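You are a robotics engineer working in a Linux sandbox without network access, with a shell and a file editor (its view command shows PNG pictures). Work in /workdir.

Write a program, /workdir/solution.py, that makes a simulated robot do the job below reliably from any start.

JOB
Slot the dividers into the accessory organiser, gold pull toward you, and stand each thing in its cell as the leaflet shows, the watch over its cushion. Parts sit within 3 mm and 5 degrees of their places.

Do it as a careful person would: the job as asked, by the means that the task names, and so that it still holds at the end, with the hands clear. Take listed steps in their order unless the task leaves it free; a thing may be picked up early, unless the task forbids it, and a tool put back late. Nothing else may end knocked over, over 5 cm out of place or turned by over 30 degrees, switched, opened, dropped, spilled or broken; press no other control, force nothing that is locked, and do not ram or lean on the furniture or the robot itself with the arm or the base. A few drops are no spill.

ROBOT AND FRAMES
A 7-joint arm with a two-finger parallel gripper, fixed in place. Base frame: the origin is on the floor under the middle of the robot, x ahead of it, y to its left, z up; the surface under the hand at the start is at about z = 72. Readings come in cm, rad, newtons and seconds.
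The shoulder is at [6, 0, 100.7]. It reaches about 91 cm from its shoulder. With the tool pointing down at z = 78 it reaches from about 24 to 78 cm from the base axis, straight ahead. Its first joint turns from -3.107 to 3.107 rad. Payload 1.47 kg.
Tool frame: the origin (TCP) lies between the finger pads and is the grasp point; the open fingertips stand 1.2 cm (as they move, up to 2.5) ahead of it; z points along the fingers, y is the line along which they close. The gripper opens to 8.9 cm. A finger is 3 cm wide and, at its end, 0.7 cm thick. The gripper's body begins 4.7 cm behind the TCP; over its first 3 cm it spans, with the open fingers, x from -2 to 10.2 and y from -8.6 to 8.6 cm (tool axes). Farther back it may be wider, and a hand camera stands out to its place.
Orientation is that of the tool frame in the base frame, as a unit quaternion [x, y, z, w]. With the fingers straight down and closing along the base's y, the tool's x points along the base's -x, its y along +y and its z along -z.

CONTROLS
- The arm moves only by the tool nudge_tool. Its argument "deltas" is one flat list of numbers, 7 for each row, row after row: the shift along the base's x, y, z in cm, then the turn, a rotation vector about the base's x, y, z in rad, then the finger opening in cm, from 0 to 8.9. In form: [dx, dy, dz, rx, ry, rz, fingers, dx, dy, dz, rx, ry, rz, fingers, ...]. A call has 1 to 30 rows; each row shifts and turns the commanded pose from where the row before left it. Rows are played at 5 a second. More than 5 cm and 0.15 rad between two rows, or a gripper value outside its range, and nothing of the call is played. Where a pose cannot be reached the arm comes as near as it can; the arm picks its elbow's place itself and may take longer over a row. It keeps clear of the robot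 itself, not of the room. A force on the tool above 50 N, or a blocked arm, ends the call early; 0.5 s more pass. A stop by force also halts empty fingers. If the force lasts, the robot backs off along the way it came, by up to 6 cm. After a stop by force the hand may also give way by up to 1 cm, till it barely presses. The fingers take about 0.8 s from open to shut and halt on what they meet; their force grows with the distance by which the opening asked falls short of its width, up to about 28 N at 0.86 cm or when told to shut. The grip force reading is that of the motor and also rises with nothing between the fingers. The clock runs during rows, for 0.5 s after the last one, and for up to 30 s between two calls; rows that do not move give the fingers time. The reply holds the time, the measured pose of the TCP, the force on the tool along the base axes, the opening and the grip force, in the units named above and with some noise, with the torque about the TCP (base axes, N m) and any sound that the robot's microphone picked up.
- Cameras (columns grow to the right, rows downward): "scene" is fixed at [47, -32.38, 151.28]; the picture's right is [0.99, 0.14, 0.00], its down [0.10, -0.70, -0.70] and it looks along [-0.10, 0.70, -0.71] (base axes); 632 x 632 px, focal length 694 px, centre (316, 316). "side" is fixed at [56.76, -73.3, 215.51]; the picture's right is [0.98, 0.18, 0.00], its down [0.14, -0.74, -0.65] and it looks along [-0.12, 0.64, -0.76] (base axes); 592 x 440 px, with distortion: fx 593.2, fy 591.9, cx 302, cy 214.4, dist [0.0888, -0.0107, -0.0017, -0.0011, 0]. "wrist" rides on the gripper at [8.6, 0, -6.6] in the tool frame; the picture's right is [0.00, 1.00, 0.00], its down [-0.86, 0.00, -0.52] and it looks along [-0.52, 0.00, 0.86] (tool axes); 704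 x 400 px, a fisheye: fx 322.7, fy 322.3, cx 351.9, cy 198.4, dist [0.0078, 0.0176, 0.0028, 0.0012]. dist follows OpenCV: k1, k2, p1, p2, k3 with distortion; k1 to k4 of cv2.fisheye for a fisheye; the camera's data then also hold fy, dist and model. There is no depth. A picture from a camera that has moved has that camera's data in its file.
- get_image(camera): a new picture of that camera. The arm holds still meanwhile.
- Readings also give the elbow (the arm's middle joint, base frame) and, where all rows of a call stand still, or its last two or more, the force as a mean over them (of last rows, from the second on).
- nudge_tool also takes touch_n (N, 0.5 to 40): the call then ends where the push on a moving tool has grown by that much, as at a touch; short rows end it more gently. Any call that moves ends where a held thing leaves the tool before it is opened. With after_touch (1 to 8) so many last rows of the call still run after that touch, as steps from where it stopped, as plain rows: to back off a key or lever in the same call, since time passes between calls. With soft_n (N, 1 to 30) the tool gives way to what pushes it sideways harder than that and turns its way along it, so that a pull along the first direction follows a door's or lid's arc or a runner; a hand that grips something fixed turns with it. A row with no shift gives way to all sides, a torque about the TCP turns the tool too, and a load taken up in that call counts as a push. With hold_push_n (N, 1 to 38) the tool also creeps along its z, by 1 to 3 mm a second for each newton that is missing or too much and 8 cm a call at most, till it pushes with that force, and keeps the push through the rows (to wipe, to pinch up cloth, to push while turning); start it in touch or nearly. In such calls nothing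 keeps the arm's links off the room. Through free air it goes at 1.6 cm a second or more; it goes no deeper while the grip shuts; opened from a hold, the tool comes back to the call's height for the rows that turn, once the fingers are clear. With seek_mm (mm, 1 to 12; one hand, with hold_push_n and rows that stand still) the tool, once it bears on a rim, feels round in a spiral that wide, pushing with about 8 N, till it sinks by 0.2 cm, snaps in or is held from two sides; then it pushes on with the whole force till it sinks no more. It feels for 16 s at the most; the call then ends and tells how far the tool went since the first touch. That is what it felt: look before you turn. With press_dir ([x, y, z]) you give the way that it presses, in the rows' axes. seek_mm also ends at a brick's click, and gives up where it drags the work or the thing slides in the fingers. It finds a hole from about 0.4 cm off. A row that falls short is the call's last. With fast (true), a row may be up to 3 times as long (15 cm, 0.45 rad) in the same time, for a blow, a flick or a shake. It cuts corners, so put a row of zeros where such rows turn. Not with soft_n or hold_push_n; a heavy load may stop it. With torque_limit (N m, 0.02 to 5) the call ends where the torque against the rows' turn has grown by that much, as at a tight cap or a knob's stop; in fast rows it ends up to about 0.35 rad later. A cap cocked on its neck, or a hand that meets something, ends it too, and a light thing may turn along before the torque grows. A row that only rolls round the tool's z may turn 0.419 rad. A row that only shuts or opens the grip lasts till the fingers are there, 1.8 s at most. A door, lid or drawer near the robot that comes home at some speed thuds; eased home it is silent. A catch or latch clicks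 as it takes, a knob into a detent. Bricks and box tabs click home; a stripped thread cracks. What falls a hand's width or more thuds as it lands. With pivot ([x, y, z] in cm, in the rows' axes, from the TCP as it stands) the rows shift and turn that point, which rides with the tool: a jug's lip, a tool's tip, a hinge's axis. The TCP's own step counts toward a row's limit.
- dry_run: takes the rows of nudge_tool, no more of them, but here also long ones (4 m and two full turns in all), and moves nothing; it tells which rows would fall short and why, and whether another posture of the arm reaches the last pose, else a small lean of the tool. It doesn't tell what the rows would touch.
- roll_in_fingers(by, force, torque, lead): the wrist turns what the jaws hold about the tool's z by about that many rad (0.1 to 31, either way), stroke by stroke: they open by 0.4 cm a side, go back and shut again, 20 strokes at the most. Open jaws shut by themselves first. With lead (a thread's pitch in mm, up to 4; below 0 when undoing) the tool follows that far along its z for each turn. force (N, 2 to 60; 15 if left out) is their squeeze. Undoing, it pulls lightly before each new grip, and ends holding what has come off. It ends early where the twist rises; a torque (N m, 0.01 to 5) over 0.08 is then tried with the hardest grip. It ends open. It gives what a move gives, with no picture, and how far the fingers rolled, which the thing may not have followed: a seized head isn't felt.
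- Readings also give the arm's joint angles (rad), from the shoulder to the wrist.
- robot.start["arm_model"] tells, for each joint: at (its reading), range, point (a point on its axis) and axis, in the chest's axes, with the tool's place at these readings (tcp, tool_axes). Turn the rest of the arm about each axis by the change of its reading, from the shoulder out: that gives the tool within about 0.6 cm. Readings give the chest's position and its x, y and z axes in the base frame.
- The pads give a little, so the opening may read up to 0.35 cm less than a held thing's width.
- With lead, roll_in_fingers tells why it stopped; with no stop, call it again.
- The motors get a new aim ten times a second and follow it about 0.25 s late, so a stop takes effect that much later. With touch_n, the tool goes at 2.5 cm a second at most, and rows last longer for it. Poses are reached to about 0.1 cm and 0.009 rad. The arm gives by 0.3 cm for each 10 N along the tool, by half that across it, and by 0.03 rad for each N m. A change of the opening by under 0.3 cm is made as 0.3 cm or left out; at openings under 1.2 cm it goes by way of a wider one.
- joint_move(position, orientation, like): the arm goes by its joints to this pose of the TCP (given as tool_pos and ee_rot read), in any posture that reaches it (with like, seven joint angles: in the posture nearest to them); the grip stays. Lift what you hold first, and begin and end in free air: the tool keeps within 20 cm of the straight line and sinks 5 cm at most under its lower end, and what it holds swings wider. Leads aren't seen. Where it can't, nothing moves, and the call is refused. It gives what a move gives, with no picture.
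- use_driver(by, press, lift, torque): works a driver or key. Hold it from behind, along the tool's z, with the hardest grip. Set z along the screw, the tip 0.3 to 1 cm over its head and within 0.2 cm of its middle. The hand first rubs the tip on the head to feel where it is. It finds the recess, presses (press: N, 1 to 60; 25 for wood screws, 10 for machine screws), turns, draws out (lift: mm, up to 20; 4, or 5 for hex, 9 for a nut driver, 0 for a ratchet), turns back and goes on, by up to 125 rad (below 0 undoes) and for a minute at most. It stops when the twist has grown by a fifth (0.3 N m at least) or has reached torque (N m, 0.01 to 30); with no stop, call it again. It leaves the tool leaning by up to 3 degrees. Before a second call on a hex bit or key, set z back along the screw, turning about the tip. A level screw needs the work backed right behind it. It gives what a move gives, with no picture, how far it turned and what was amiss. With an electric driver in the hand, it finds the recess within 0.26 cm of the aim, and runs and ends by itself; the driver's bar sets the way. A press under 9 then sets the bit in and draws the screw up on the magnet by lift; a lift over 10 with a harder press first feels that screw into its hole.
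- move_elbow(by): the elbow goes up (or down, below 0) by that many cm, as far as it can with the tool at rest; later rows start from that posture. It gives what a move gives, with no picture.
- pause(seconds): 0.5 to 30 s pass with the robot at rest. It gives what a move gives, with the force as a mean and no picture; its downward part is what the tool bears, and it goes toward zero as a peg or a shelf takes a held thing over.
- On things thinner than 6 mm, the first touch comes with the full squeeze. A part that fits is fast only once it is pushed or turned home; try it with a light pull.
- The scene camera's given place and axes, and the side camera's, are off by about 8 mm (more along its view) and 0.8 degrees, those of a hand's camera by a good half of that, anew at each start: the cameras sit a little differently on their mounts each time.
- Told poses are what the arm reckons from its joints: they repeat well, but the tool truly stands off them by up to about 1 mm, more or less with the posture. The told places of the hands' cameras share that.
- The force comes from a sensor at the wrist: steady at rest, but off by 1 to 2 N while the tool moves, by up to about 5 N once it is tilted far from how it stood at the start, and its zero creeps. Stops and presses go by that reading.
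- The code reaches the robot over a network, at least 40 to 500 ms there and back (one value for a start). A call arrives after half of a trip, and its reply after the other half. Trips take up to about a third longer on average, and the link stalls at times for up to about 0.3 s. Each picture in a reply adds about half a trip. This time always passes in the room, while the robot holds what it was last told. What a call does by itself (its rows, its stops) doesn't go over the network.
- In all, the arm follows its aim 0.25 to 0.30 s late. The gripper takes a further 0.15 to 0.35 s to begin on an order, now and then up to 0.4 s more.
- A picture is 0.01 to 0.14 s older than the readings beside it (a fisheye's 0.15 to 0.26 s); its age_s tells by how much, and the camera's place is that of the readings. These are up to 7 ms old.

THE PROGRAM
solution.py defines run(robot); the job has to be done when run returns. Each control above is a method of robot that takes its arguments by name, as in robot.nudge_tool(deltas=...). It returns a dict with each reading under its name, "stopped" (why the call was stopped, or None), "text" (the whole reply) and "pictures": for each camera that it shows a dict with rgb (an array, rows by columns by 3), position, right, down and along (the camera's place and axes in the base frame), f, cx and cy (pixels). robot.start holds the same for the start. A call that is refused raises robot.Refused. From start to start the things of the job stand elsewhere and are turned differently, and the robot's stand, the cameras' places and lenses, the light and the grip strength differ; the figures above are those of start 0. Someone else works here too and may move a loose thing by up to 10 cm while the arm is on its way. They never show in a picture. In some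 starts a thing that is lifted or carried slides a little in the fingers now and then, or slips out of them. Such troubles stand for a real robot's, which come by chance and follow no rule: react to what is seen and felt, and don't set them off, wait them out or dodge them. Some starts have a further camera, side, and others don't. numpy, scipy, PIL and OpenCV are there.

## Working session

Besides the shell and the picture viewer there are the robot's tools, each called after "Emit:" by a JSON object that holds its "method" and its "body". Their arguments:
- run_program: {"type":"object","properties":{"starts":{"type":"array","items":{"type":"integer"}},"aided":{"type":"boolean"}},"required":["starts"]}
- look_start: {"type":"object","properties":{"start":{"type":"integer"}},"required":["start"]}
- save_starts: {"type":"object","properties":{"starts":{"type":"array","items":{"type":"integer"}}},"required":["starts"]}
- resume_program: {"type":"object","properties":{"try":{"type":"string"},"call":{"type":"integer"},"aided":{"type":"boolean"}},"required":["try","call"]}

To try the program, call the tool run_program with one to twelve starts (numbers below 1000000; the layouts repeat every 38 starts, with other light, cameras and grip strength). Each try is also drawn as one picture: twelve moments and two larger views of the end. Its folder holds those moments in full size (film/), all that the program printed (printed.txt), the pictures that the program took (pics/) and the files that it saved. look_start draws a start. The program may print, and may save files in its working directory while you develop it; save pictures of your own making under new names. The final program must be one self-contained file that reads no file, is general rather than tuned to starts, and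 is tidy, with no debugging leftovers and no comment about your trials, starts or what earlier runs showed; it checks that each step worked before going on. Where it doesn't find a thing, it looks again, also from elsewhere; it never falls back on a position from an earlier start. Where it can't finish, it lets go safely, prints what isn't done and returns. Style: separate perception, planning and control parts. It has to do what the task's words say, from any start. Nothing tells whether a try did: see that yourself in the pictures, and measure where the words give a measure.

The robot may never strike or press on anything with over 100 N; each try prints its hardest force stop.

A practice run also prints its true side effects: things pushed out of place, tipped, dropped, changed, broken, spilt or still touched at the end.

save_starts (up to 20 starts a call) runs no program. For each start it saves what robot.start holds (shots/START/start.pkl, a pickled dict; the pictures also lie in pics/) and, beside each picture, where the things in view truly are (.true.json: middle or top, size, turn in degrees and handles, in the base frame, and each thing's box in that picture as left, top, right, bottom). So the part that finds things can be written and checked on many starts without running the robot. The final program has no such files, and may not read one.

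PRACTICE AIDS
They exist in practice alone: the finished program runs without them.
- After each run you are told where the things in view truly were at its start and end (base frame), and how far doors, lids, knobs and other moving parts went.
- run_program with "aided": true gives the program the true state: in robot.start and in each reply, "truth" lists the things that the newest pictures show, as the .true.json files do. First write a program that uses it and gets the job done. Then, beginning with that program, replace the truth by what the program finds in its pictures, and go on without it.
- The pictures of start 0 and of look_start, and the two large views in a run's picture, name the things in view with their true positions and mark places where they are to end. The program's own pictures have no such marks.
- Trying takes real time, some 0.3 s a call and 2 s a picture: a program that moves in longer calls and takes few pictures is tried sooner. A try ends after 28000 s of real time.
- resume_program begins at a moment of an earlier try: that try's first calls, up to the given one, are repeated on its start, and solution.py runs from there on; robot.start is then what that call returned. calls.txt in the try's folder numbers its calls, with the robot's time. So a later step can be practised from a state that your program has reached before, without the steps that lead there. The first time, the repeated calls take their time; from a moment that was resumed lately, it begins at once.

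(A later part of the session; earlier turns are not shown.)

```bash
cd /workdir && cat src/c_view.py src/d_fit.py
```

```text
# ======================================================================================
# Perception
# ======================================================================================

# The hand camera's nominal place in the tool frame (columns: right, down, along).
CAMERA_MOUNT = Pose(turn(-0.5435 * Y) @ np.stack([Y, -X, Z], 1), (8.64, -0.03, -6.65))


def fingertip_lead(opening):
    """How far the fingertips stand ahead of the TCP; the fingers swing on links."""
    return 1.2 + np.sqrt(5.5 ** 2 - (opening / 2 - 0.85) ** 2) - np.sqrt(5.5 ** 2 - 3.6 ** 2)


def finger_solids(opening):
    """The pads, fingers and links of the hand, in the tool frame."""
    tip, solids = fingertip_lead(opening), []
    for side in (-1, 1):
        def y(offset):
            return side * (opening / 2 + offset)
        solids += [box((-1.5, 1.5), (y(0), y(0.7)), (tip - 4, tip)),
                   box((-1.3, 1.3), (y(0), y(1.4)), (tip - 5.5, tip - 1.8)),
                   Solid([(x, *yz) for x in (-1.6, 1.6) for yz in
                          ((y(0.5), tip - 4.0), (y(2.0), tip - 4.0), (y(4.2), -5.5), (y(4.2), -8), (0, -8))])]
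    return solids


COLOUR_PITCH, COLOUR_ORIGIN, COLOUR_BINS = np.array([0.15, 0.02, 0.02]), np.array([-2.1, -1.2, -1.5]), (27, 150, 120)


@cache
def likeness_tables():
    """For each material and colour: how that material compares with the likeliest one, from 0 to 1."""
    colours = np.indices(COLOUR_BINS).reshape(3, -1).T * COLOUR_PITCH + COLOUR_ORIGIN
    odds = {}
    for material, (mean, triangle) in PALETTE.items():
        root = np.zeros((3, 3))
        root[np.tril_indices(3)] = triangle
        off = (((colours - mean) @ np.linalg.inv(root).T) ** 2).sum(1)
        odds[material] = ((1 + off / 6) ** -4.5 / np.linalg.det(root)).astype(np.float32)
    best = np.maximum(np.max(list(odds.values()), 0), 0.5)
    return {material: np.sqrt(value / best) for material, value in odds.items()}


class View:
    """One picture with its camera."""

    def __init__(self, picture, opening=None, mount_error=np.zeros(6), balance=np.zeros(3)):
        self.rgb = picture['rgb']
        self.focal = np.array([picture['f'], picture.get('fy', picture['f'])])
        self.centre = np.array([picture['cx'], picture['cy']])
        self.fisheye = picture.get('model') == 'fisheye'
        self.dist = np.array(picture.get('dist', np.zeros(5)), float)
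        axes = np.stack([picture['right'], picture['down'], picture['along']], 1)
        self.told = Pose(Rotation.from_matrix(axes).as_matrix(), picture['position'])
        self.tool = self.told @ CAMERA_MOUNT.inv()
        self.opening = opening
        self.correct(mount_error, balance)

    def correct(self, mount_error, balance):
        """Take account of how the camera sits on its mount, and of the felt's colour in its pictures."""
        self.camera = self.told @ Pose(turn(mount_error[3:]), mount_error[:3])
        self.eye = self.camera.p
        self.balance = balance
        self._valid = None
        self._cache = {}

    def project(self, points):
        q = self.camera.local(points)
        r = np.hypot(q[..., 0], q[..., 1]) + 1e-9
        k = self.dist
        if self.fisheye:
            t = np.arctan2(r, q[..., 2])
            s = t * t
            scale = t * (1 + s * (k[0] + s * (k[1] + s * (k[2] + s * k[3])))) / r
        else:
            depth = np.maximum(q[..., 2], 1e-3)
            s = np.minimum((r / depth) ** 2, 1.0)
            scale = (1 + s * (k[0] + s * k[1])) / depth
        return q[..., :2] * scale[..., None] * self.focal + self.centre

    def directions(self, pixels):
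        """Unit rays of a fisheye's pixels, in the camera's frame."""
        xy = (pixels - self.centre) / self.focal
        r = np.linalg.norm(xy, axis=1) + 1e-9
        t, k = r.copy(), self.dist
        for _ in range(12):
            s = t * t
            t = r / (1 + s * (k[0] + s * (k[1] + s * (k[2] + s * k[3]))))
        return np.column_stack([xy * (np.sin(t) / r)[:, None], np.cos(t)])

    @property
    def valid(self):
        """Mask of the pixels that show the room rather than the hand or the lens's rim."""
        if self._valid is None:
            mask = np.zeros(self.rgb.shape[:2], np.uint8)
            mask[2:-2, 2:-2] = 1
            if self.fisheye:
                mask &= cv2.circle(np.zeros_like(mask), self.centre.astype(int), 340, 1, -1)
            if self.opening is not None:
                for solid in finger_solids(self.opening):
                    pixels = self.project(self.tool.apply(solid.points))
                    outline = cv2.convexHull(pixels.round().astype(np.int32))
                    cv2.fillConvexPoly(mask, outline, 0)
                    cv2.polylines(mask, [outline], True, 0, 9)
            self._valid = mask
        return self._valid

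    @staticmethod
    def sample(image, pixels, border=cv2.BORDER_REPLICATE):
        grid = pixels.astype(np.float32).reshape(-1, pixels.shape[-2] if pixels.ndim > 2 else 1, 2)
        values = cv2.remap(image, grid, None, cv2.INTER_LINEAR, borderMode=border)
        return values.reshape(pixels.shape[:-1] + image.shape[2:])

    def sees(self, pixels):
        return self.sample(self.valid, pixels, cv2.BORDER_CONSTANT) > 0

    def colours(self, blur=0.7):
        """Brightness and two colour ratios on a log scale, so that shade shifts only the first."""
        if blur not in self._cache:
            log = np.log(cv2.GaussianBlur(self.rgb.astype(np.float32), (0, 0), blur) + 12)
            self._cache[blur] = log @ np.array([[1 / 3, 1, 0], [1 / 3, -1, -1], [1 / 3, 0, 1]], np.float32)
        return self._cache[blur]

    def likeness(self, material):
        """How much each pixel looks like a material."""
        if 'bins' not in self._cache:
            bins = np.rint((self.colours() - self.balance - COLOUR_ORIGIN) / COLOUR_PITCH).astype(int)
            self._cache['bins'] = np.ravel_multi_index(bins.transpose(2, 0, 1), COLOUR_BINS, 'clip').astype(np.int32)
        if material not in self._cache:
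            self._cache[material] = likeness_tables()[material][self._cache['bins']]
        return self._cache[material]


def match_features(views):
    """Ray pairs of the same spots in different hand pictures: (view i, view j, ray i, ray j)."""
    sift = cv2.SIFT_create(2000, contrastThreshold=0.012, enable_precise_upscale=True)
    features = []
    for view in views:
        grey = np.sqrt(cv2.cvtColor(view.rgb, cv2.COLOR_RGB2GRAY) * 255.0).astype(np.uint8)
        keys, text = sift.detectAndCompute(grey, cv2.erode(view.valid, np.ones((15, 15), np.uint8)))
        features.append((view.directions(np.array([k.pt for k in keys])), unit(np.sqrt(text))))
    pairs = []
    for i, j in itertools.combinations(range(len(views)), 2):
        if np.linalg.norm(views[i].eye - views[j].eye) < 3:
            continue
        likeness = features[i][1] @ features[j][1].T
        best = likeness.argmax(1)
        second, first = np.partition(likeness, -2, axis=1)[:, -2:].T
        good = (likeness.argmax(0)[best] == np.arange(len(best))) & (1 - first < 0.64 * (1 - second))
        pairs.append(np.column_stack([np.tile([i, j], (good.sum(), 1)), features[i][0][good], features[j][0][best[good]]]))
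    return np.vstack(pairs)


def intersect_rays(views, pairs, error):
    """For each ray pair under a mount error: its miss in pixels, its crossing and the lesser range."""
    cameras = [v.told @ Pose(turn(error[3:]), error[:3]) for v in views]
    R, p = np.array([c.R for c in cameras]), np.array([c.p for c in cameras])
    i, j = pairs[:, 0].astype(int), pairs[:, 1].astype(int)
    a, b = np.einsum('nij,nj->ni', R[i], pairs[:, 2:5]), np.einsum('nij,nj->ni', R[j], pairs[:, 5:8])
    base = p[j] - p[i]
    lever = np.sqrt((np.cross(base, a) ** 2).sum(1) + (np.cross(base, b) ** 2).sum(1))
    miss = (np.cross(a, b) * base).sum(1) / lever * views[0].focal[0]
    cosine, along_a, along_b = (a * b).sum(1), (a * base).sum(1), (b * base).sum(1)
    range_a = (along_a - cosine * along_b) / (1 - cosine ** 2 + 1e-9)
    range_b = (cosine * along_a - along_b) / (1 - cosine ** 2 + 1e-9)
    return miss, p[i] + a * range_a[:, None], np.minimum(range_a, range_b)


def calibrate_mount(views):
    """How the hand camera sits on its mount, and the cloud of spots that this was found from."""
    pairs, error = match_features(views), np.zeros(6)
    spread = np.array([0.5, 0.5, 0.6, 0.01, 0.01, 0.01])
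    miss, _, distance = intersect_rays(views, pairs, error)
    pairs = pairs[(np.abs(miss) < 15) & (distance > 8)]
    for scale in (3.0, 1.0, 0.4):
        error = least_squares(lambda e: np.r_[intersect_rays(views, pairs, e)[0], 0.2 * e / spread], error,
                              loss='cauchy', f_scale=scale, x_scale=spread).x
    miss, cloud, _ = intersect_rays(views, pairs, error)
    return error, cloud[np.abs(miss) < 0.7]


@dataclass(eq=False)
class Body:
    """A kind of part at a pose."""
    kind: Kind
    pose: Pose
    score: float = 0.0
    seen: float = 0.0  # how many whole outlines the score rests on

    @property
    def middle(self):
        return self.pose.apply(self.kind.middle)

    @property
    def skin(self):
        return self.pose.apply(self.kind.skin)

    def hides(self, eye, points, grow=0.1):
        hidden = np.zeros(len(points), bool)
        sight = unit(points - eye)
        offset = self.middle - eye
        near = np.linalg.norm(np.cross(sight, offset), axis=1) < self.kind.reach + grow
        if near.any():
            local_eye, local = self.pose.local(eye), self.pose.local(points[near])
            hidden[near] = np.any([s.crossed(local_eye, local, grow) for s in self.kind.solids], 0)
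        return hidden


def outline(kind, eye, spacing):
    """The visible edges of a kind from an eye in its own frame.

    Gives points, tangents, each point's solid (-1 on a mark), whether it is a ridge, and a weight.
    The tangents of a solid's edge run so that tangent x line of sight points out of it.
    """
    rows = []
    for index, solid in enumerate(kind.solids):
        sight = unit(solid.points - eye)
        ahead = unit(unit(sight).mean(0))
        right = unit(np.cross(X if abs(ahead[0]) < 0.7 else Y, ahead))
        flat = sight @ np.stack([right, np.cross(ahead, right)], 1) / np.maximum(sight @ ahead, 0.05)[:, None]
        ring = cv2.convexHull(flat.astype(np.float32), returnPoints=False).ravel()
        lengths = np.linalg.norm(np.roll(sight[ring], -1, 0) - sight[ring], axis=1) + 1e-9
        points, tangents = resample(solid.points[ring], int(np.clip(lengths.sum() / spacing, 12, 160)), lengths)
        keep = np.ones(len(points), bool)
        beside = points + 0.06 * unit(np.cross(tangents, points - eye))
        beyond = eye + 3 * (beside - eye)
        for other in kind.solids:
            if other is not solid:
                keep &= ~(other.crossed(eye, beyond) if other.material == solid.material
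                          else other.crossed(eye, beside))
        rows.append(np.column_stack([points, tangents, np.tile([index, 0, 1], (len(points), 1))])[keep])
    if kind.bore and not 0 <= eye[2] <= kind.height:
        for z in (0, kind.height):
            ring = circle(kind.bore, z)[::-1 if eye[2] < 0 else 1]
            points, tangents = resample(ring, int(np.clip(2 * np.pi * kind.bore / np.linalg.norm(eye) / spacing, 12, 120)))
            through = eye + (points - eye) * (kind.height - z - eye[2]) / (z - eye[2])
            keep = np.linalg.norm(through[:, :2], axis=1) < kind.bore
            rows.append(np.column_stack([points, tangents, np.tile([0, 0, 1], (len(points), 1))])[keep])
    for mark in kind.marks:
        length = np.linalg.norm(np.roll(mark.path, -1, 0) - mark.path, axis=1).sum()
        count = int(np.clip(length / np.linalg.norm(mark.path[0] - eye) / spacing, 8, 120))
        points, tangents = resample(mark.path, count)
        front = points + 0.3 * unit(eye - points)
        keep = ~np.any([s.crossed(eye, front, -0.02) for s in kind.solids], 0)
        if not mark.ridge:
            across = 0.12 * unit(np.cross(tangents, points - eye))
            for side in (-1, 1):
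                keep &= np.any([s.crossed(eye, eye + 3 * (points + side * across - eye)) for s in kind.solids], 0)
        rows.append(np.column_stack([points, tangents, np.tile([-1, mark.ridge, mark.weight], (count, 1))])[keep])
    table = np.vstack(rows)
    return table[:, :3], table[:, 3:6], table[:, 6].astype(int), table[:, 7] > 0, table[:, 8]


class EdgeScan:
    """How well the pictures support each edge point of a body, at a row of sideways offsets."""

    CONTRAST = np.array([1.0, 1.6, 1.6], np.float32)

    def __init__(self, body, views, blockers, step, span, spacing):
        self.step, self.span = step, span
        self.seen = 0.0
        scans = [s for s in (self._scan(body, v, blockers, spacing) for v in views) if s is not None]
        self.count = sum(len(s[0]) for s in scans)
        if scans:
            self.support, self.sharp, self.motion, self.weight, marked = (np.concatenate(c) for c in zip(*scans))
            # Marks often do not show, so they can add to a score but hardly take from it.
            self.chance, self.whole = 0.15 * self.weight[marked].sum(), self.weight @ np.where(marked, 0.3, 1.0)

    def _scan(self, body, view, blockers, spacing):
        pose, kind = body.pose, body.kind
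        if unit(body.middle - view.eye) @ view.camera.R[:, 2] < 0.2 and kind.reach < 10:
            return None
        points, tangents, solid, ridge, weight = outline(kind, pose.local(view.eye), spacing / view.focal[0])
        points, tangents = pose.apply(points), tangents @ pose.R.T
        pixels = view.project(points)
        keep = view.sees(pixels)
        for blocker in blockers:
            if keep.any():
                keep[keep] = ~blocker.hides(view.eye, points[keep] + 0.35 * unit(view.eye - points[keep]))
        if keep.sum() < 3:
            return None
        self.seen += keep.mean()
        points, tangents, solid, ridge, weight, pixels = (a[keep] for a in (points, tangents, solid, ridge, weight, pixels))
        slope = (view.project(points[:, None] + 0.01 * np.eye(3)) - pixels[:, None]) / 0.01
        along = unit(np.einsum('ni,nij->nj', tangents, slope))
        normal = np.stack([along[:, 1], -along[:, 0]], 1)
        push = np.einsum('nij,nj->ni', slope, normal)
        motion = np.hstack([push, np.cross(points - body.middle, push)]) / self.step

        offsets = np.arange(-self.span - 3, self.span + 4) * self.step
        line = pixels[:, None] + offsets[:, None] * normal[:, None]
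        image = view.colours(max(0.7, 0.5 * self.step))
        colour = sum(view.sample(image, line + k * along[:, None]) for k in (-1.3, 0, 1.3)) / 3

        def at(values, shift):
            return values[:, 3 + shift:values.shape[1] - 3 + shift]
        shade = colour * self.CONTRAST
        jump = np.linalg.norm(at(shade, 1) - at(shade, -1), axis=2)
        inner, outer = at(shade, 0) - at(shade, -2), at(shade, 0) - at(shade, 2)
        streak = np.sqrt(np.maximum((inner * outer).sum(2), 0))
        sharp = np.where(ridge[:, None], streak, jump)
        around = ndimage.uniform_filter1d(sharp, 7, axis=1)
        support = np.clip(sharp - 0.5 * around, 0, None)
        support = support / (support + 0.06)
        for index in np.unique(solid[solid >= 0]):
            rows = solid == index
            if kind.solids[index].material:
                like = view.sample(view.likeness(kind.solids[index].material), line[rows])
                inside, outside = (at(like, -2) + at(like, -3)) / 2, (at(like, 2) + at(like, 3)) / 2
                support[rows] = support[rows] * (0.25 + 0.75 * inside) * (1 - 0.4 * outside) + 0.35 * (inside - outside)
        return support, sharp, motion, weight, solid < 0

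    def score(self, moves):
        """Mean support after each of several small moves (shift, turn about the middle)."""
        index = np.clip(np.rint(moves @ self.motion.T).astype(int) + self.span, 0, 2 * self.span)
        return (self.support[np.arange(self.count), index] @ self.weight - self.chance) / self.whole

    def search(self, freedom, random):
        """The best supported move, by narrowing random search. Columns of freedom are its spreads."""
        mean, spread = np.zeros(freedom.shape[1]), np.eye(freedom.shape[1])
        for count in (700, 300, 200, 150):
            tries = mean + random.standard_normal((count, len(mean))) @ spread
            tries[0] = mean
            elite = tries[np.argsort(0.004 * (tries ** 2).sum(1) - self.score(tries @ freedom.T))[:count // 25 + 2]]
            mean = (elite.mean(0) + elite[0]) / 2
            spread = np.linalg.cholesky(np.cov(elite.T) + 0.03 * spread.T @ spread).T
        return freedom @ elite[0]

    def polish(self, freedom):
        """The move that puts the edge points on the nearest crests, by robust least squares."""
        rows, motion = np.arange(self.count), self.motion @ freedom
        crest = (self.sharp >= np.roll(self.sharp, 1, 1)) & (self.sharp >= np.roll(self.sharp, -1, 1))
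        crest[:, [0, -1]] = False
        nearness = np.exp(-0.5 * (np.arange(-self.span, self.span + 1) / 2.0) ** 2)
        merit = np.maximum(self.support, 0) * crest * nearness
        k = np.clip(merit.argmax(1), 1, 2 * self.span - 1)
        before, peak, after = (self.sharp[rows, k + d] for d in (-1, 0, 1))
        offset = k - self.span + np.clip(0.5 * (after - before) / (2 * peak - before - after + 1e-6), -0.5, 0.5)
        trust = self.weight * np.maximum(self.support[rows, k], 0) ** 2 * crest[rows, k]
        move = np.zeros(freedom.shape[1])
        for scale in (1.5, 1.0, 0.7, 0.6):
            w = trust / (1 + ((offset - motion @ move) / scale) ** 2)
            move = np.linalg.solve(motion.T @ (motion * w[:, None]) + np.eye(len(move)), motion.T @ (w * offset))
        return freedom @ move


def freedom_of(body, shift, lift, tilt, spin):
    """Spreads of a body's pose: level shift, height, tilt and turn about its own axis."""
    R = body.pose.R
    spin = spin if body.kind.symmetry else 0
    columns = [np.r_[s * a, 0, 0, 0] for s, a in ((shift, X), (shift, Y), (lift, Z)) if s]
    columns += [np.r_[0, 0, 0, s * a] for s, a in zip((tilt, tilt, spin), R.T) if s]
    return np.stack(columns, 1)


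def fit_body(body, views, freedom, blockers=(), searches=(2.0, 1.0), polishes=3, spacing=5.0):
    """Move a body till its edges lie on those in the pictures; its score tells how well they do."""
    random = np.random.default_rng(0)
    body = Body(body.kind, body.pose)

    def moved(move):
        return Body(body.kind, body.pose.turned(move[3:], body.middle).shifted(move[:3]))
    for k, step in enumerate(searches):
        scan = EdgeScan(body, views, blockers, step, 14, 1.5 * spacing)
        if scan.count < 12:
            return body
        body = moved(scan.search(freedom * 0.5 ** k, random))
    for k in range(polishes + 1):
        scan = EdgeScan(body, views, blockers, 1.0, 4, spacing)
        if scan.count < 12:
            return body
        if k < polishes:
            body = moved(scan.polish(freedom))
    body.score, body.seen = float(scan.score(np.zeros((1, 6)))[0]), scan.seen
    return body
```

```bash
cd /workdir && cat src/e_find.py src/f_scene.py src/g_reach.py
```

```text
class Plan:
    """A square grid of spots on a level plane."""

    def __init__(self, frame, half, pitch):
        self.frame, self.pitch = frame, pitch
        self.xs, self.ys = (np.arange(-h, h + pitch / 2, pitch) for h in half)
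        self.local = np.stack(np.meshgrid(self.xs, self.ys, 0.0), -1)[:, :, 0]

    def points(self, height=0.0):
        return self.frame.apply(self.local + height * Z)

    def look_up(self, view, image, height=0.0):
        """An image's values at the spots, and which of them the view shows."""
        pixels = view.project(self.points(height))
        return view.sample(image, pixels), view.sees(pixels)

    def stamp(self, half, yaw, radius):
        """A turned rectangle as a mask with this grid's pitch."""
        steps = np.arange(-int(radius / self.pitch), int(radius / self.pitch) + 1) * self.pitch
        spots = np.stack(np.meshgrid(steps, steps), -1) @ turn(yaw * Z)[:2, :2]
        return np.clip((half - np.abs(spots)).min(-1) / self.pitch + 0.5, 0, 1).astype(np.float32)


def find_board(views, shoulder, table_height):
    """The felt board: a blue oblong amid wood. Its +y side is the one away from the robot."""
    plan = Plan(Pose(p=(*shoulder[:2], table_height + BOARD_THICKNESS)), (120, 120), 1.0)
    blue, seen = np.zeros((2, *plan.local.shape[:2]), np.float32)
    within_reach = np.linalg.norm(plan.local, axis=2) < 90
    for view in views:
        colour, shown = plan.look_up(view, view.colours(1.0))
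        blueness = colour[..., 2] - colour[..., 1]
        if (shown & within_reach).sum() > 500:
            low, high = np.percentile(blueness[shown & within_reach], (10, 90))
            blue += shown * np.tanh(3 * (blueness - (low + high) / 2) / (high - low + 0.1))
            seen += shown
    blue /= np.maximum(seen, 1)
    best = Body(BOARD, plan.frame, -1.0)
    for yaw in np.arange(0, 180, 1.5) * DEG:
        inner, edge, outer = (plan.stamp(BOARD_HALF + grow, yaw, 53) for grow in (-4.0, -0.5, 3.0))
        kernel = inner / inner.sum() + (edge - inner) / (edge - inner).sum() - 2 * (outer - edge) / (outer - edge).sum()
        match = cv2.filter2D(blue, -1, kernel / 4, borderType=cv2.BORDER_CONSTANT) * within_reach
        if match.max() > best.score:
            centre = plan.points()[np.unravel_index(match.argmax(), match.shape)]
            away = turn(yaw * Z)[:, 1] @ (centre - shoulder) > 0
            best = Body(BOARD, Pose.flat(*centre, yaw if away else yaw - np.pi), float(match.max()))
    return best


def felt_colour(views, board):
    plan = Plan(board.pose, FELT_HALF, 1.0)
    return np.median(np.vstack([colour[shown] for colour, shown in (plan.look_up(v, v.colours()) for v in views)]), 0)


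def find_leaflet(views, cloud, board):
    """The leaflet's stand behind the board: its plane from the cloud of spots, its ends from its edges."""
    spots = board.pose.local(cloud) + BOARD_THICKNESS * Z
    foot = spots[:, 1] - spots[:, 2] * np.tan(LEAFLET_LEAN)
    raised = (spots[:, 2] > 3) & (spots[:, 2] < 26) & (np.abs(spots[:, 0]) < 50) & (foot > 10) & (foot < 40)
    if raised.sum() < 20:
        return None
    counts, edges = np.histogram(foot[raised], 30, (10, 40))
    line = (0.0, edges[counts.argmax()] + 0.5)
    for slack in (1.5, 1.0, 0.6, 0.6):
        on_sheet = raised & (np.abs(foot - np.polyval(line, spots[:, 0])) < slack)
        line = np.polyfit(spots[on_sheet, 0], foot[on_sheet], 1)
    guesses = [Body(LEAFLET_SHEET, board.pose @ Pose.flat(x, np.polyval(line, x), -BOARD_THICKNESS, np.arctan(line[0])))
               for x in np.percentile(spots[on_sheet, 0], (2, 98)).mean() + np.arange(-4, 5, 2)]
    best = max((fit_body(g, views, freedom_of(g, 0.7, 0, 0, 0.01)) for g in guesses), key=lambda b: b.score)
    return Body(LEAFLET_STAND, best.pose, best.score)


def ground_under(board, points, margin=0.0):
    """The height of the board or of the table under points."""
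    on_board = np.all(np.abs(board.pose.local(points)[..., :2]) < BOARD_HALF + margin, -1)
    return board.pose.p[2] - BOARD_THICKNESS * ~on_board


class Finder:
    """Finds parts anywhere on the table: likely spots by colour in all views at once, then fits of their edges."""

    def __init__(self, views, board):
        self.views, self.board = views, board
        self.plan = Plan(board.pose @ Pose(p=(5, 5, 0)), (65, 33), 0.4)
        self._pixels = {}

    def evidence(self, material, height):
        """For each spot of a level slice, how well the views agree that the material is there."""
        if height not in self._pixels:
            pixels = [v.project(self.plan.points(height)).astype(np.float32) for v in self.views]
            self._pixels[height] = [(p, v.sees(p)) for p, v in zip(pixels, self.views)]
        total = sum(np.log(v.sample(v.likeness(material), p) + 0.15) * shown
                    for v, (p, shown) in zip(self.views, self._pixels[height]))
        return np.exp((total + 0.7 * np.log(0.15)) / (sum(shown for _, shown in self._pixels[height]) + 0.7))

    def spots(self, kind, height, count, taken=()):
        """The spots and turns at which a slice looks most like the kind's cross-section."""
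        material = kind.solids[0].material
        evidence = self.evidence(material, height).astype(np.float32)
        reach = self.plan.pitch * np.ceil(kind.reach / self.plan.pitch + 5)
        grid = Plan(Pose(), (reach, reach), self.plan.pitch)
        best, best_yaw = np.full(evidence.shape, -1.0), np.zeros(evidence.shape)
        for yaw in np.arange(0, 180, 2.0) * DEG if kind.symmetry == 2 else [0.0]:
            points = Pose.flat(0, 0, -0.9, yaw).local(grid.local)
            away = np.min([s.distance(points) for s in kind.solids if s.material == material], 0)
            if kind.bore:
                away = np.maximum(away, kind.bore - np.linalg.norm(points[..., :2], axis=-1))
            inside, around = away < 0.1, (away > 0.9) & (away < 1.9)
            match = cv2.filter2D(evidence, -1, (inside / inside.sum() - around / around.sum()).astype(np.float32))
            best_yaw[match > best], best = yaw, np.maximum(match, best)
        points, found = self.plan.points(height), []
        for body in taken:
            if (kind, body.kind) != (WATCH, CUSHION):
                near = np.linalg.norm(points - body.middle, axis=2) < body.kind.reach + 1
                away = np.min([s.distance(body.pose.local(points[near])) for s in body.kind.solids], 0)
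                best[near] = np.where(away < (0.3 if kind.symmetry == 2 else 1.2), -1, best[near])
        for _ in range(count):
            k = np.unravel_index(best.argmax(), best.shape)
            found.append((best[k], points[k], self.board.pose.yaw + best_yaw[k]))
            off = Pose.flat(*points[k], found[-1][2]).local(points)
            best[(np.abs(off[..., 0]) < max(3, kind.reach)) & (np.abs(off[..., 1]) < 3)] = -1
        return found

    def resting_poses(self, kind, spot, yaw, level):
        """The ways in which a part may stand, lean or lie at a spot."""
        upright = Pose.flat(*spot[:2], level, yaw)
        if kind.symmetry == 2:
            return [upright]
        poses = [upright.turned(a * DEG * Z) for a in ((0, 30, 60) if kind.symmetry == 4 else (0,))]
        local = self.board.pose.local(spot)[:2]
        overhang = np.abs(local) - BOARD_HALF
        for k in np.flatnonzero(np.abs(overhang) < 3):
            lean = 16 * DEG * np.cross(Z, self.board.pose.R[:, k] * np.sign(local[k]))
            middle = np.array([*spot[:2], self.board.pose.p[2] - 0.45])
            poses += [Pose(p.R, middle).turned(lean) for p in poses if p.tilt < 0.01]
        if not kind.bore:
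            main = kind.solids[0]
            for a in np.arange(0, 360, 30) * DEG:
                R = turn(a * Z) @ turn(np.pi / 2 * Y)
                poses.append(Pose(R, np.array([*spot[:2], level + main.points[:, 1].max()]) - R @ main.centre))
        return poses

    def fit_at(self, kind, spot, yaw, level, blockers):
        views = best_views(self.views, spot, 6)
        guesses = [Body(kind, pose) for pose in self.resting_poses(kind, spot, yaw, level)]
        guesses = sorted((fit_body(g, views, loose(g), blockers, (2.0,), 1, 8.0) for g in guesses), key=credit)
        return max((fit_body(g, self.views, loose(g), blockers, (1.5, 1.0)) for g in guesses[-3:]), key=credit)

    def find(self, kind, blockers, heights=(0.6,)):
        """The best fitting body of a kind; its score tells whether it is really there."""
        heights = (2.2,) if kind.symmetry == 2 else heights
        spots = sorted(((*s, h) for h in heights for s in self.spots(kind, h, 8, blockers)), key=lambda s: -s[0])
        best = Body(kind, self.board.pose, -1.0)
        for strength, spot, yaw, height in spots[:8]:
            if best.score > (SURE_FIT if strength > 0.6 * spots[0][0] else FAIR_FIT):
                break
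            level = ground_under(self.board, spot) if height < 3 else self.board.pose.p[2] + height - 0.6
            fit = self.fit_at(kind, spot, yaw, level, blockers)
            best = max(best, fit, key=credit) if fit.seen > 0.8 else best
        return stand_level(face_right_way(best, self.views, blockers), self.views, blockers)


SURE_FIT, FAIR_FIT, POOR_FIT = 0.75, 0.55, 0.42


def credit(body):
    """A fit's score, with the odds that most things stand upright."""
    return body.score - 0.08 * (body.pose.tilt > 35 * DEG)


def best_views(views, point, count):
    """The nearest views that show a point."""
    showing = [v for v in views if v.sees(v.project(point[None]))[0]]
    return sorted(showing, key=lambda v: np.linalg.norm(v.eye - point))[:count]


def loose(body, share=1.0):
    """How far a body's pose may be off when only its spot is known."""
    if body.kind is TRAY:
        return share * freedom_of(body, 0.6, 0.15, 0, 0.04)
    if body.kind.symmetry == 2:
        return share * np.column_stack([freedom_of(body, 0.5, 0.2, 0, 0.03), np.r_[0, 0, 0, 0.08 * body.pose.R[:, 0]]])
    return share * freedom_of(body, 0.5, 0.35, 0.14, 0.25)


def face_right_way(body, views, blockers):
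    """Settle which way a pull, a buckle or a watch face points."""
    if body.kind is TRAY:
        trays = [Body(TRAY, body.pose.turned(k * np.pi * Z), body.score, body.seen) for k in (0, 1)]
        pulls = [Body(PULL, tray.pose) for tray in trays]
        scores = [fit_body(p, views, freedom_of(p, 0.05, 0.1, 0, 0), [body, *blockers], (), 1, 2.0).score for p in pulls]
        return trays[int(np.argmax(scores))]
    if body.kind.symmetry != 1:
        return body
    guesses = [Body(body.kind, body.pose @ Pose.flat(0, 0, 0, a)) for a in np.arange(0, 360, 20) * DEG]
    guesses = [fit_body(g, views, freedom_of(g, 0.1, 0.05, 0.02, 0.12), blockers, (1.0,), 1, 4.0) for g in guesses]
    best = max(guesses, key=lambda b: b.score)
    return fit_body(best, views, loose(best, 0.3), blockers, (), 3, 3.0)


def stand_level(body, views, blockers):
    """Fit a thing that seems almost upright once more, as quite upright."""
    if body.kind.symmetry == 2 or body.pose.tilt > 7 * DEG:
        return body
    level = Body(body.kind, body.pose.levelled(body.middle))
    return fit_body(level, views, freedom_of(level, 0.1, 0.1, 0, 0.05), blockers, (), 3, 3.0)


class Scene:
    """What is known of the table. parts[k] is the part of the leaflet's step k, or None while it is lost."""

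    def __init__(self):
        self.mount_error, self.balance = np.zeros(6), np.zeros(3)
        self.board = self.leaflet = self.tray = None
        self.holders = []
        self.parts = [None] * len(LEAFLET_STEPS)

    def bodies(self, *without):
        return [b for b in (self.leaflet, self.tray, *self.holders, *self.parts) if b and b not in without]

    def blockers(self, body):
        """The bodies that may hide some of a body."""
        return [b for b in self.bodies(body) if np.linalg.norm(b.middle - body.middle) < b.kind.reach + body.kind.reach + 14]

    def goal(self, step):
        return self.tray.pose @ LEAFLET_STEPS[step][1]

    def misfit(self, step):
        """How far a part is from its place, level and in height, and by what angle."""
        part, goal = self.parts[step], self.goal(step)
        off = goal.local(part.middle) - part.kind.middle
        return np.linalg.norm(off[:2]), abs(off[2]), part.pose.gap_to(nearest_alike(part, goal))[1]

    def in_place(self, step):
        level, height, angle = self.misfit(step)
        return level < 0.2 and height < 0.3 and angle < 3.5 * DEG

    def still_there(self, body, view):
        fit = fit_body(body, [view], freedom_of(body, 0.3, 0, 0, 0.02), self.blockers(body), (1.5,), 2)
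        return fit.seen < 0.3 or (fit.score > 0.3 and np.linalg.norm(fit.middle - body.middle) < 0.5)

    def in_organiser(self, body):
        return bool(np.all(np.abs(self.tray.pose.local(body.middle)[:2]) < TRAY_HALF))

    def calibrate(self, views, shoulder):
        """Find the camera's mounting, the board and the leaflet from views all over the table."""
        self.mount_error, cloud = calibrate_mount(views)
        for view in views:
            view.correct(self.mount_error, self.balance)
        board = find_board(views, shoulder, self.board.pose.p[2] - BOARD_THICKNESS)
        self.balance = felt_colour(views, board)
        for view in views:
            view.correct(self.mount_error, self.balance)
        self.board = fit_body(board, views, freedom_of(board, 0.7, 0.4, 0, 0.015))
        self.leaflet = find_leaflet(views, cloud, self.board)
        return self.board.score > FAIR_FIT and self.leaflet is not None

    def search(self, views):
        """Look through the views for all that is lost."""
        finder = Finder(views, self.board)
        if self.tray is None:
            tray = finder.find(TRAY, [b for b in self.bodies() if b is self.leaflet])
            self.tray = tray if tray.score > POOR_FIT else None
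        lost = [k for k, part in enumerate(self.parts) if part is None]
        # Pale things come last: sunlit felt and other things in the shade can look like them.
        for k in sorted(lost, key=lambda k: LEAFLET_STEPS[k][0].pale):
            kind = LEAFLET_STEPS[k][0]
            part = finder.find(kind, self.bodies(), (0.6, 4.0) if self.holders else (0.6,))
            self.parts[k] = part if part.score > (FAIR_FIT if kind.symmetry == 2 else POOR_FIT) else None
        if not self.holders:
            self.holders = [Body(HOLDERS, p.pose) for p in self.parts if p and p.kind.symmetry == 2]

    def refit(self, body, views, thorough=False):
        """Measure a body afresh near where it was. Tells whether the views show it there."""
        blockers = self.blockers(body)
        fit = fit_body(body, views, loose(body, 0.7), blockers, (2.5, 1.2), 3, 4.0)
        if thorough and body.kind.symmetry != 2:
            if fit.score < SURE_FIT:
                ground = fit.pose.apply(fit.kind.points)[:, 2].min()
                fit = max(fit, Finder(views, self.board).fit_at(body.kind, fit.middle, 0.0, ground, blockers), key=credit)
            fit = face_right_way(fit, views, blockers)
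        fit = stand_level(fit, views, blockers)
        if fit.score > POOR_FIT:
            body.pose, body.score = fit.pose, fit.score
        return fit.score > POOR_FIT

    def check_others(self, views, *without):
        """Follow up every body that the views should show plainly and that is no longer where it was."""
        for body in [b for b in (self.tray, *self.parts) if b and b not in without]:
            near = [v for v in views if np.linalg.norm(v.eye - body.middle) < 35 + body.kind.reach]
            fit = fit_body(body, near, loose(body, 0.3), self.blockers(body), (), 1)
            if fit.seen > 0.8 and fit.score < POOR_FIT and not self.refit(body, near):
                self.lose(body)

    def lose(self, body):
        self.tray = None if body is self.tray else self.tray
        self.parts = [None if part is body else part for part in self.parts]


def nearest_alike(body, pose):
    """Of the poses in which the body looks the same as at the given one, the nearest to its own."""
    spin = (pose.inv() @ body.pose).yaw
    if body.kind.symmetry:
        spin -= wrap(spin, 2 * np.pi / body.kind.symmetry)
    return pose @ Pose.flat(0, 0, 0, spin)


# ======================================================================================
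# Planning
# ======================================================================================

def pointing_down(heading):
    """Tool orientation with the fingers straight down and the camera on the heading's side."""
    return turn(heading * Z) @ np.diag([1.0, -1, -1])


def lean_and_heading(R):
    lean = swing(-Z, R[:, 2])
    upright = turn(-lean) @ R
    return lean, np.arctan2(upright[1, 0], upright[0, 0])


class Kinematics:
    """Which tool poses the arm reaches with its elbow up, and the straight ways between them."""

    def __init__(self, start):
        model = start['arm_model']
        chest = Pose(np.array(start['chest axes']).T, start['chest position'])
        self.zero = np.array(model['at'])
        self.axes, self.points = np.array(model['axis']) @ chest.R.T, chest.apply(model['point'])
        self.tool = chest @ Pose(np.array(model['tool_axes']).T, model['tcp'])
        self.shoulder = self.points[1]
        self.low, self.high = (np.array(model['range']) + (0.2, -0.2)).T
        self.low[3:6], self.high[4] = (0.55, -1.4, 0.05), 1.4  # keep off the stretched elbow and the straight wrist

    def bearing(self, point):
        return np.arctan2(point[1] - self.shoulder[1], point[0] - self.shoulder[0])

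    def inward(self, point):
        return unit((self.shoulder - point) * (1, 1, 0))

    def forward(self, joints):
        R, p = np.tile(np.eye(3), (len(joints), 1, 1)), np.zeros((len(joints), 3))
        axes, points = [], []
        for axis, point, angle in zip(self.axes, self.points, (joints - self.zero).T):
            axes.append(R @ axis)
            points.append(R @ point + p)
            R = R @ Rotation.from_rotvec(np.outer(angle, axis)).as_matrix()
            p = points[-1] - R @ point
        return R @ self.tool.R, R @ self.tool.p + p, np.stack(axes, 1), np.stack(points, 1)

    def solve(self, poses):
        """Joint angles for tool poses, and which of the poses are reached."""
        goal_R, goal_p = np.array([q.R for q in poses]), np.array([q.p for q in poses])
        joints = np.tile([0, 0, 0, 1.5, 0, 1.4, 0.0], (len(poses), 1))
        joints[:, 0] = self.bearing((goal_p - 20 * goal_R[:, :, 2]).T)
        joints[:, 6] = wrap(joints[:, 0] - np.arctan2(goal_R[:, 1, 0] + goal_R[:, 0, 1], goal_R[:, 0, 0] - goal_R[:, 1, 1]))
        free = [0, 1, 3, 4, 5, 6]
        for _ in range(16):
            R, p, axes, points = self.forward(joints)
            error = np.hstack([(goal_p - p) / 30, Rotation.from_matrix(goal_R @ R.transpose(0, 2, 1)).as_rotvec()])
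            slope = np.concatenate([np.cross(axes, p[:, None] - points) / 30, axes], 2)[:, free]
            step = np.linalg.solve(slope @ slope.transpose(0, 2, 1) + 2e-3 * np.eye(6), slope @ error[..., None])[..., 0]
            joints[:, free] += step / np.maximum(np.abs(step).max(1, keepdims=True) / 0.4, 1)
        joints[:, 6] = wrap(joints[:, 6])
        off_base = np.linalg.norm(goal_p[:, :2] - self.shoulder[:2], axis=1) > 20
        return joints, (np.abs(error).max(1) < 3e-3) & off_base & np.all((joints > self.low) & (joints < self.high), 1)

    def reaches(self, poses):
        return self.solve(poses)[1]

    def line(self, a, b, step=4.5, angle=0.14):
        """Poses from a on to b, turning the way that keeps the last joint within its range."""
        (lean_a, heading_a), (lean_b, heading_b) = lean_and_heading(a.R), lean_and_heading(b.R)
        spin = wrap(heading_b - heading_a)
        if abs(spin) > 0.3:
            bearing_a, bearing_b = self.bearing(a.p - 20 * a.R[:, 2]), self.bearing(b.p - 20 * b.R[:, 2])
            spin = wrap(bearing_b - bearing_a) - wrap(bearing_b - heading_b) + wrap(bearing_a - heading_a)
        count = int(np.ceil(max(np.linalg.norm(b.p - a.p) / step, np.hypot(spin, np.linalg.norm(lean_b - lean_a)) / angle, 1)))
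        while True:
            poses = [Pose(turn(lean_a + t * (lean_b - lean_a)) @ pointing_down(heading_a + t * spin), a.p + t * (b.p - a.p))
                     for t in np.arange(1, count + 1) / count]
            if all(q.gap_to(r)[1] <= angle + 0.005 for q, r in zip([a] + poses, poses)):
                return poses
            count += 1
```

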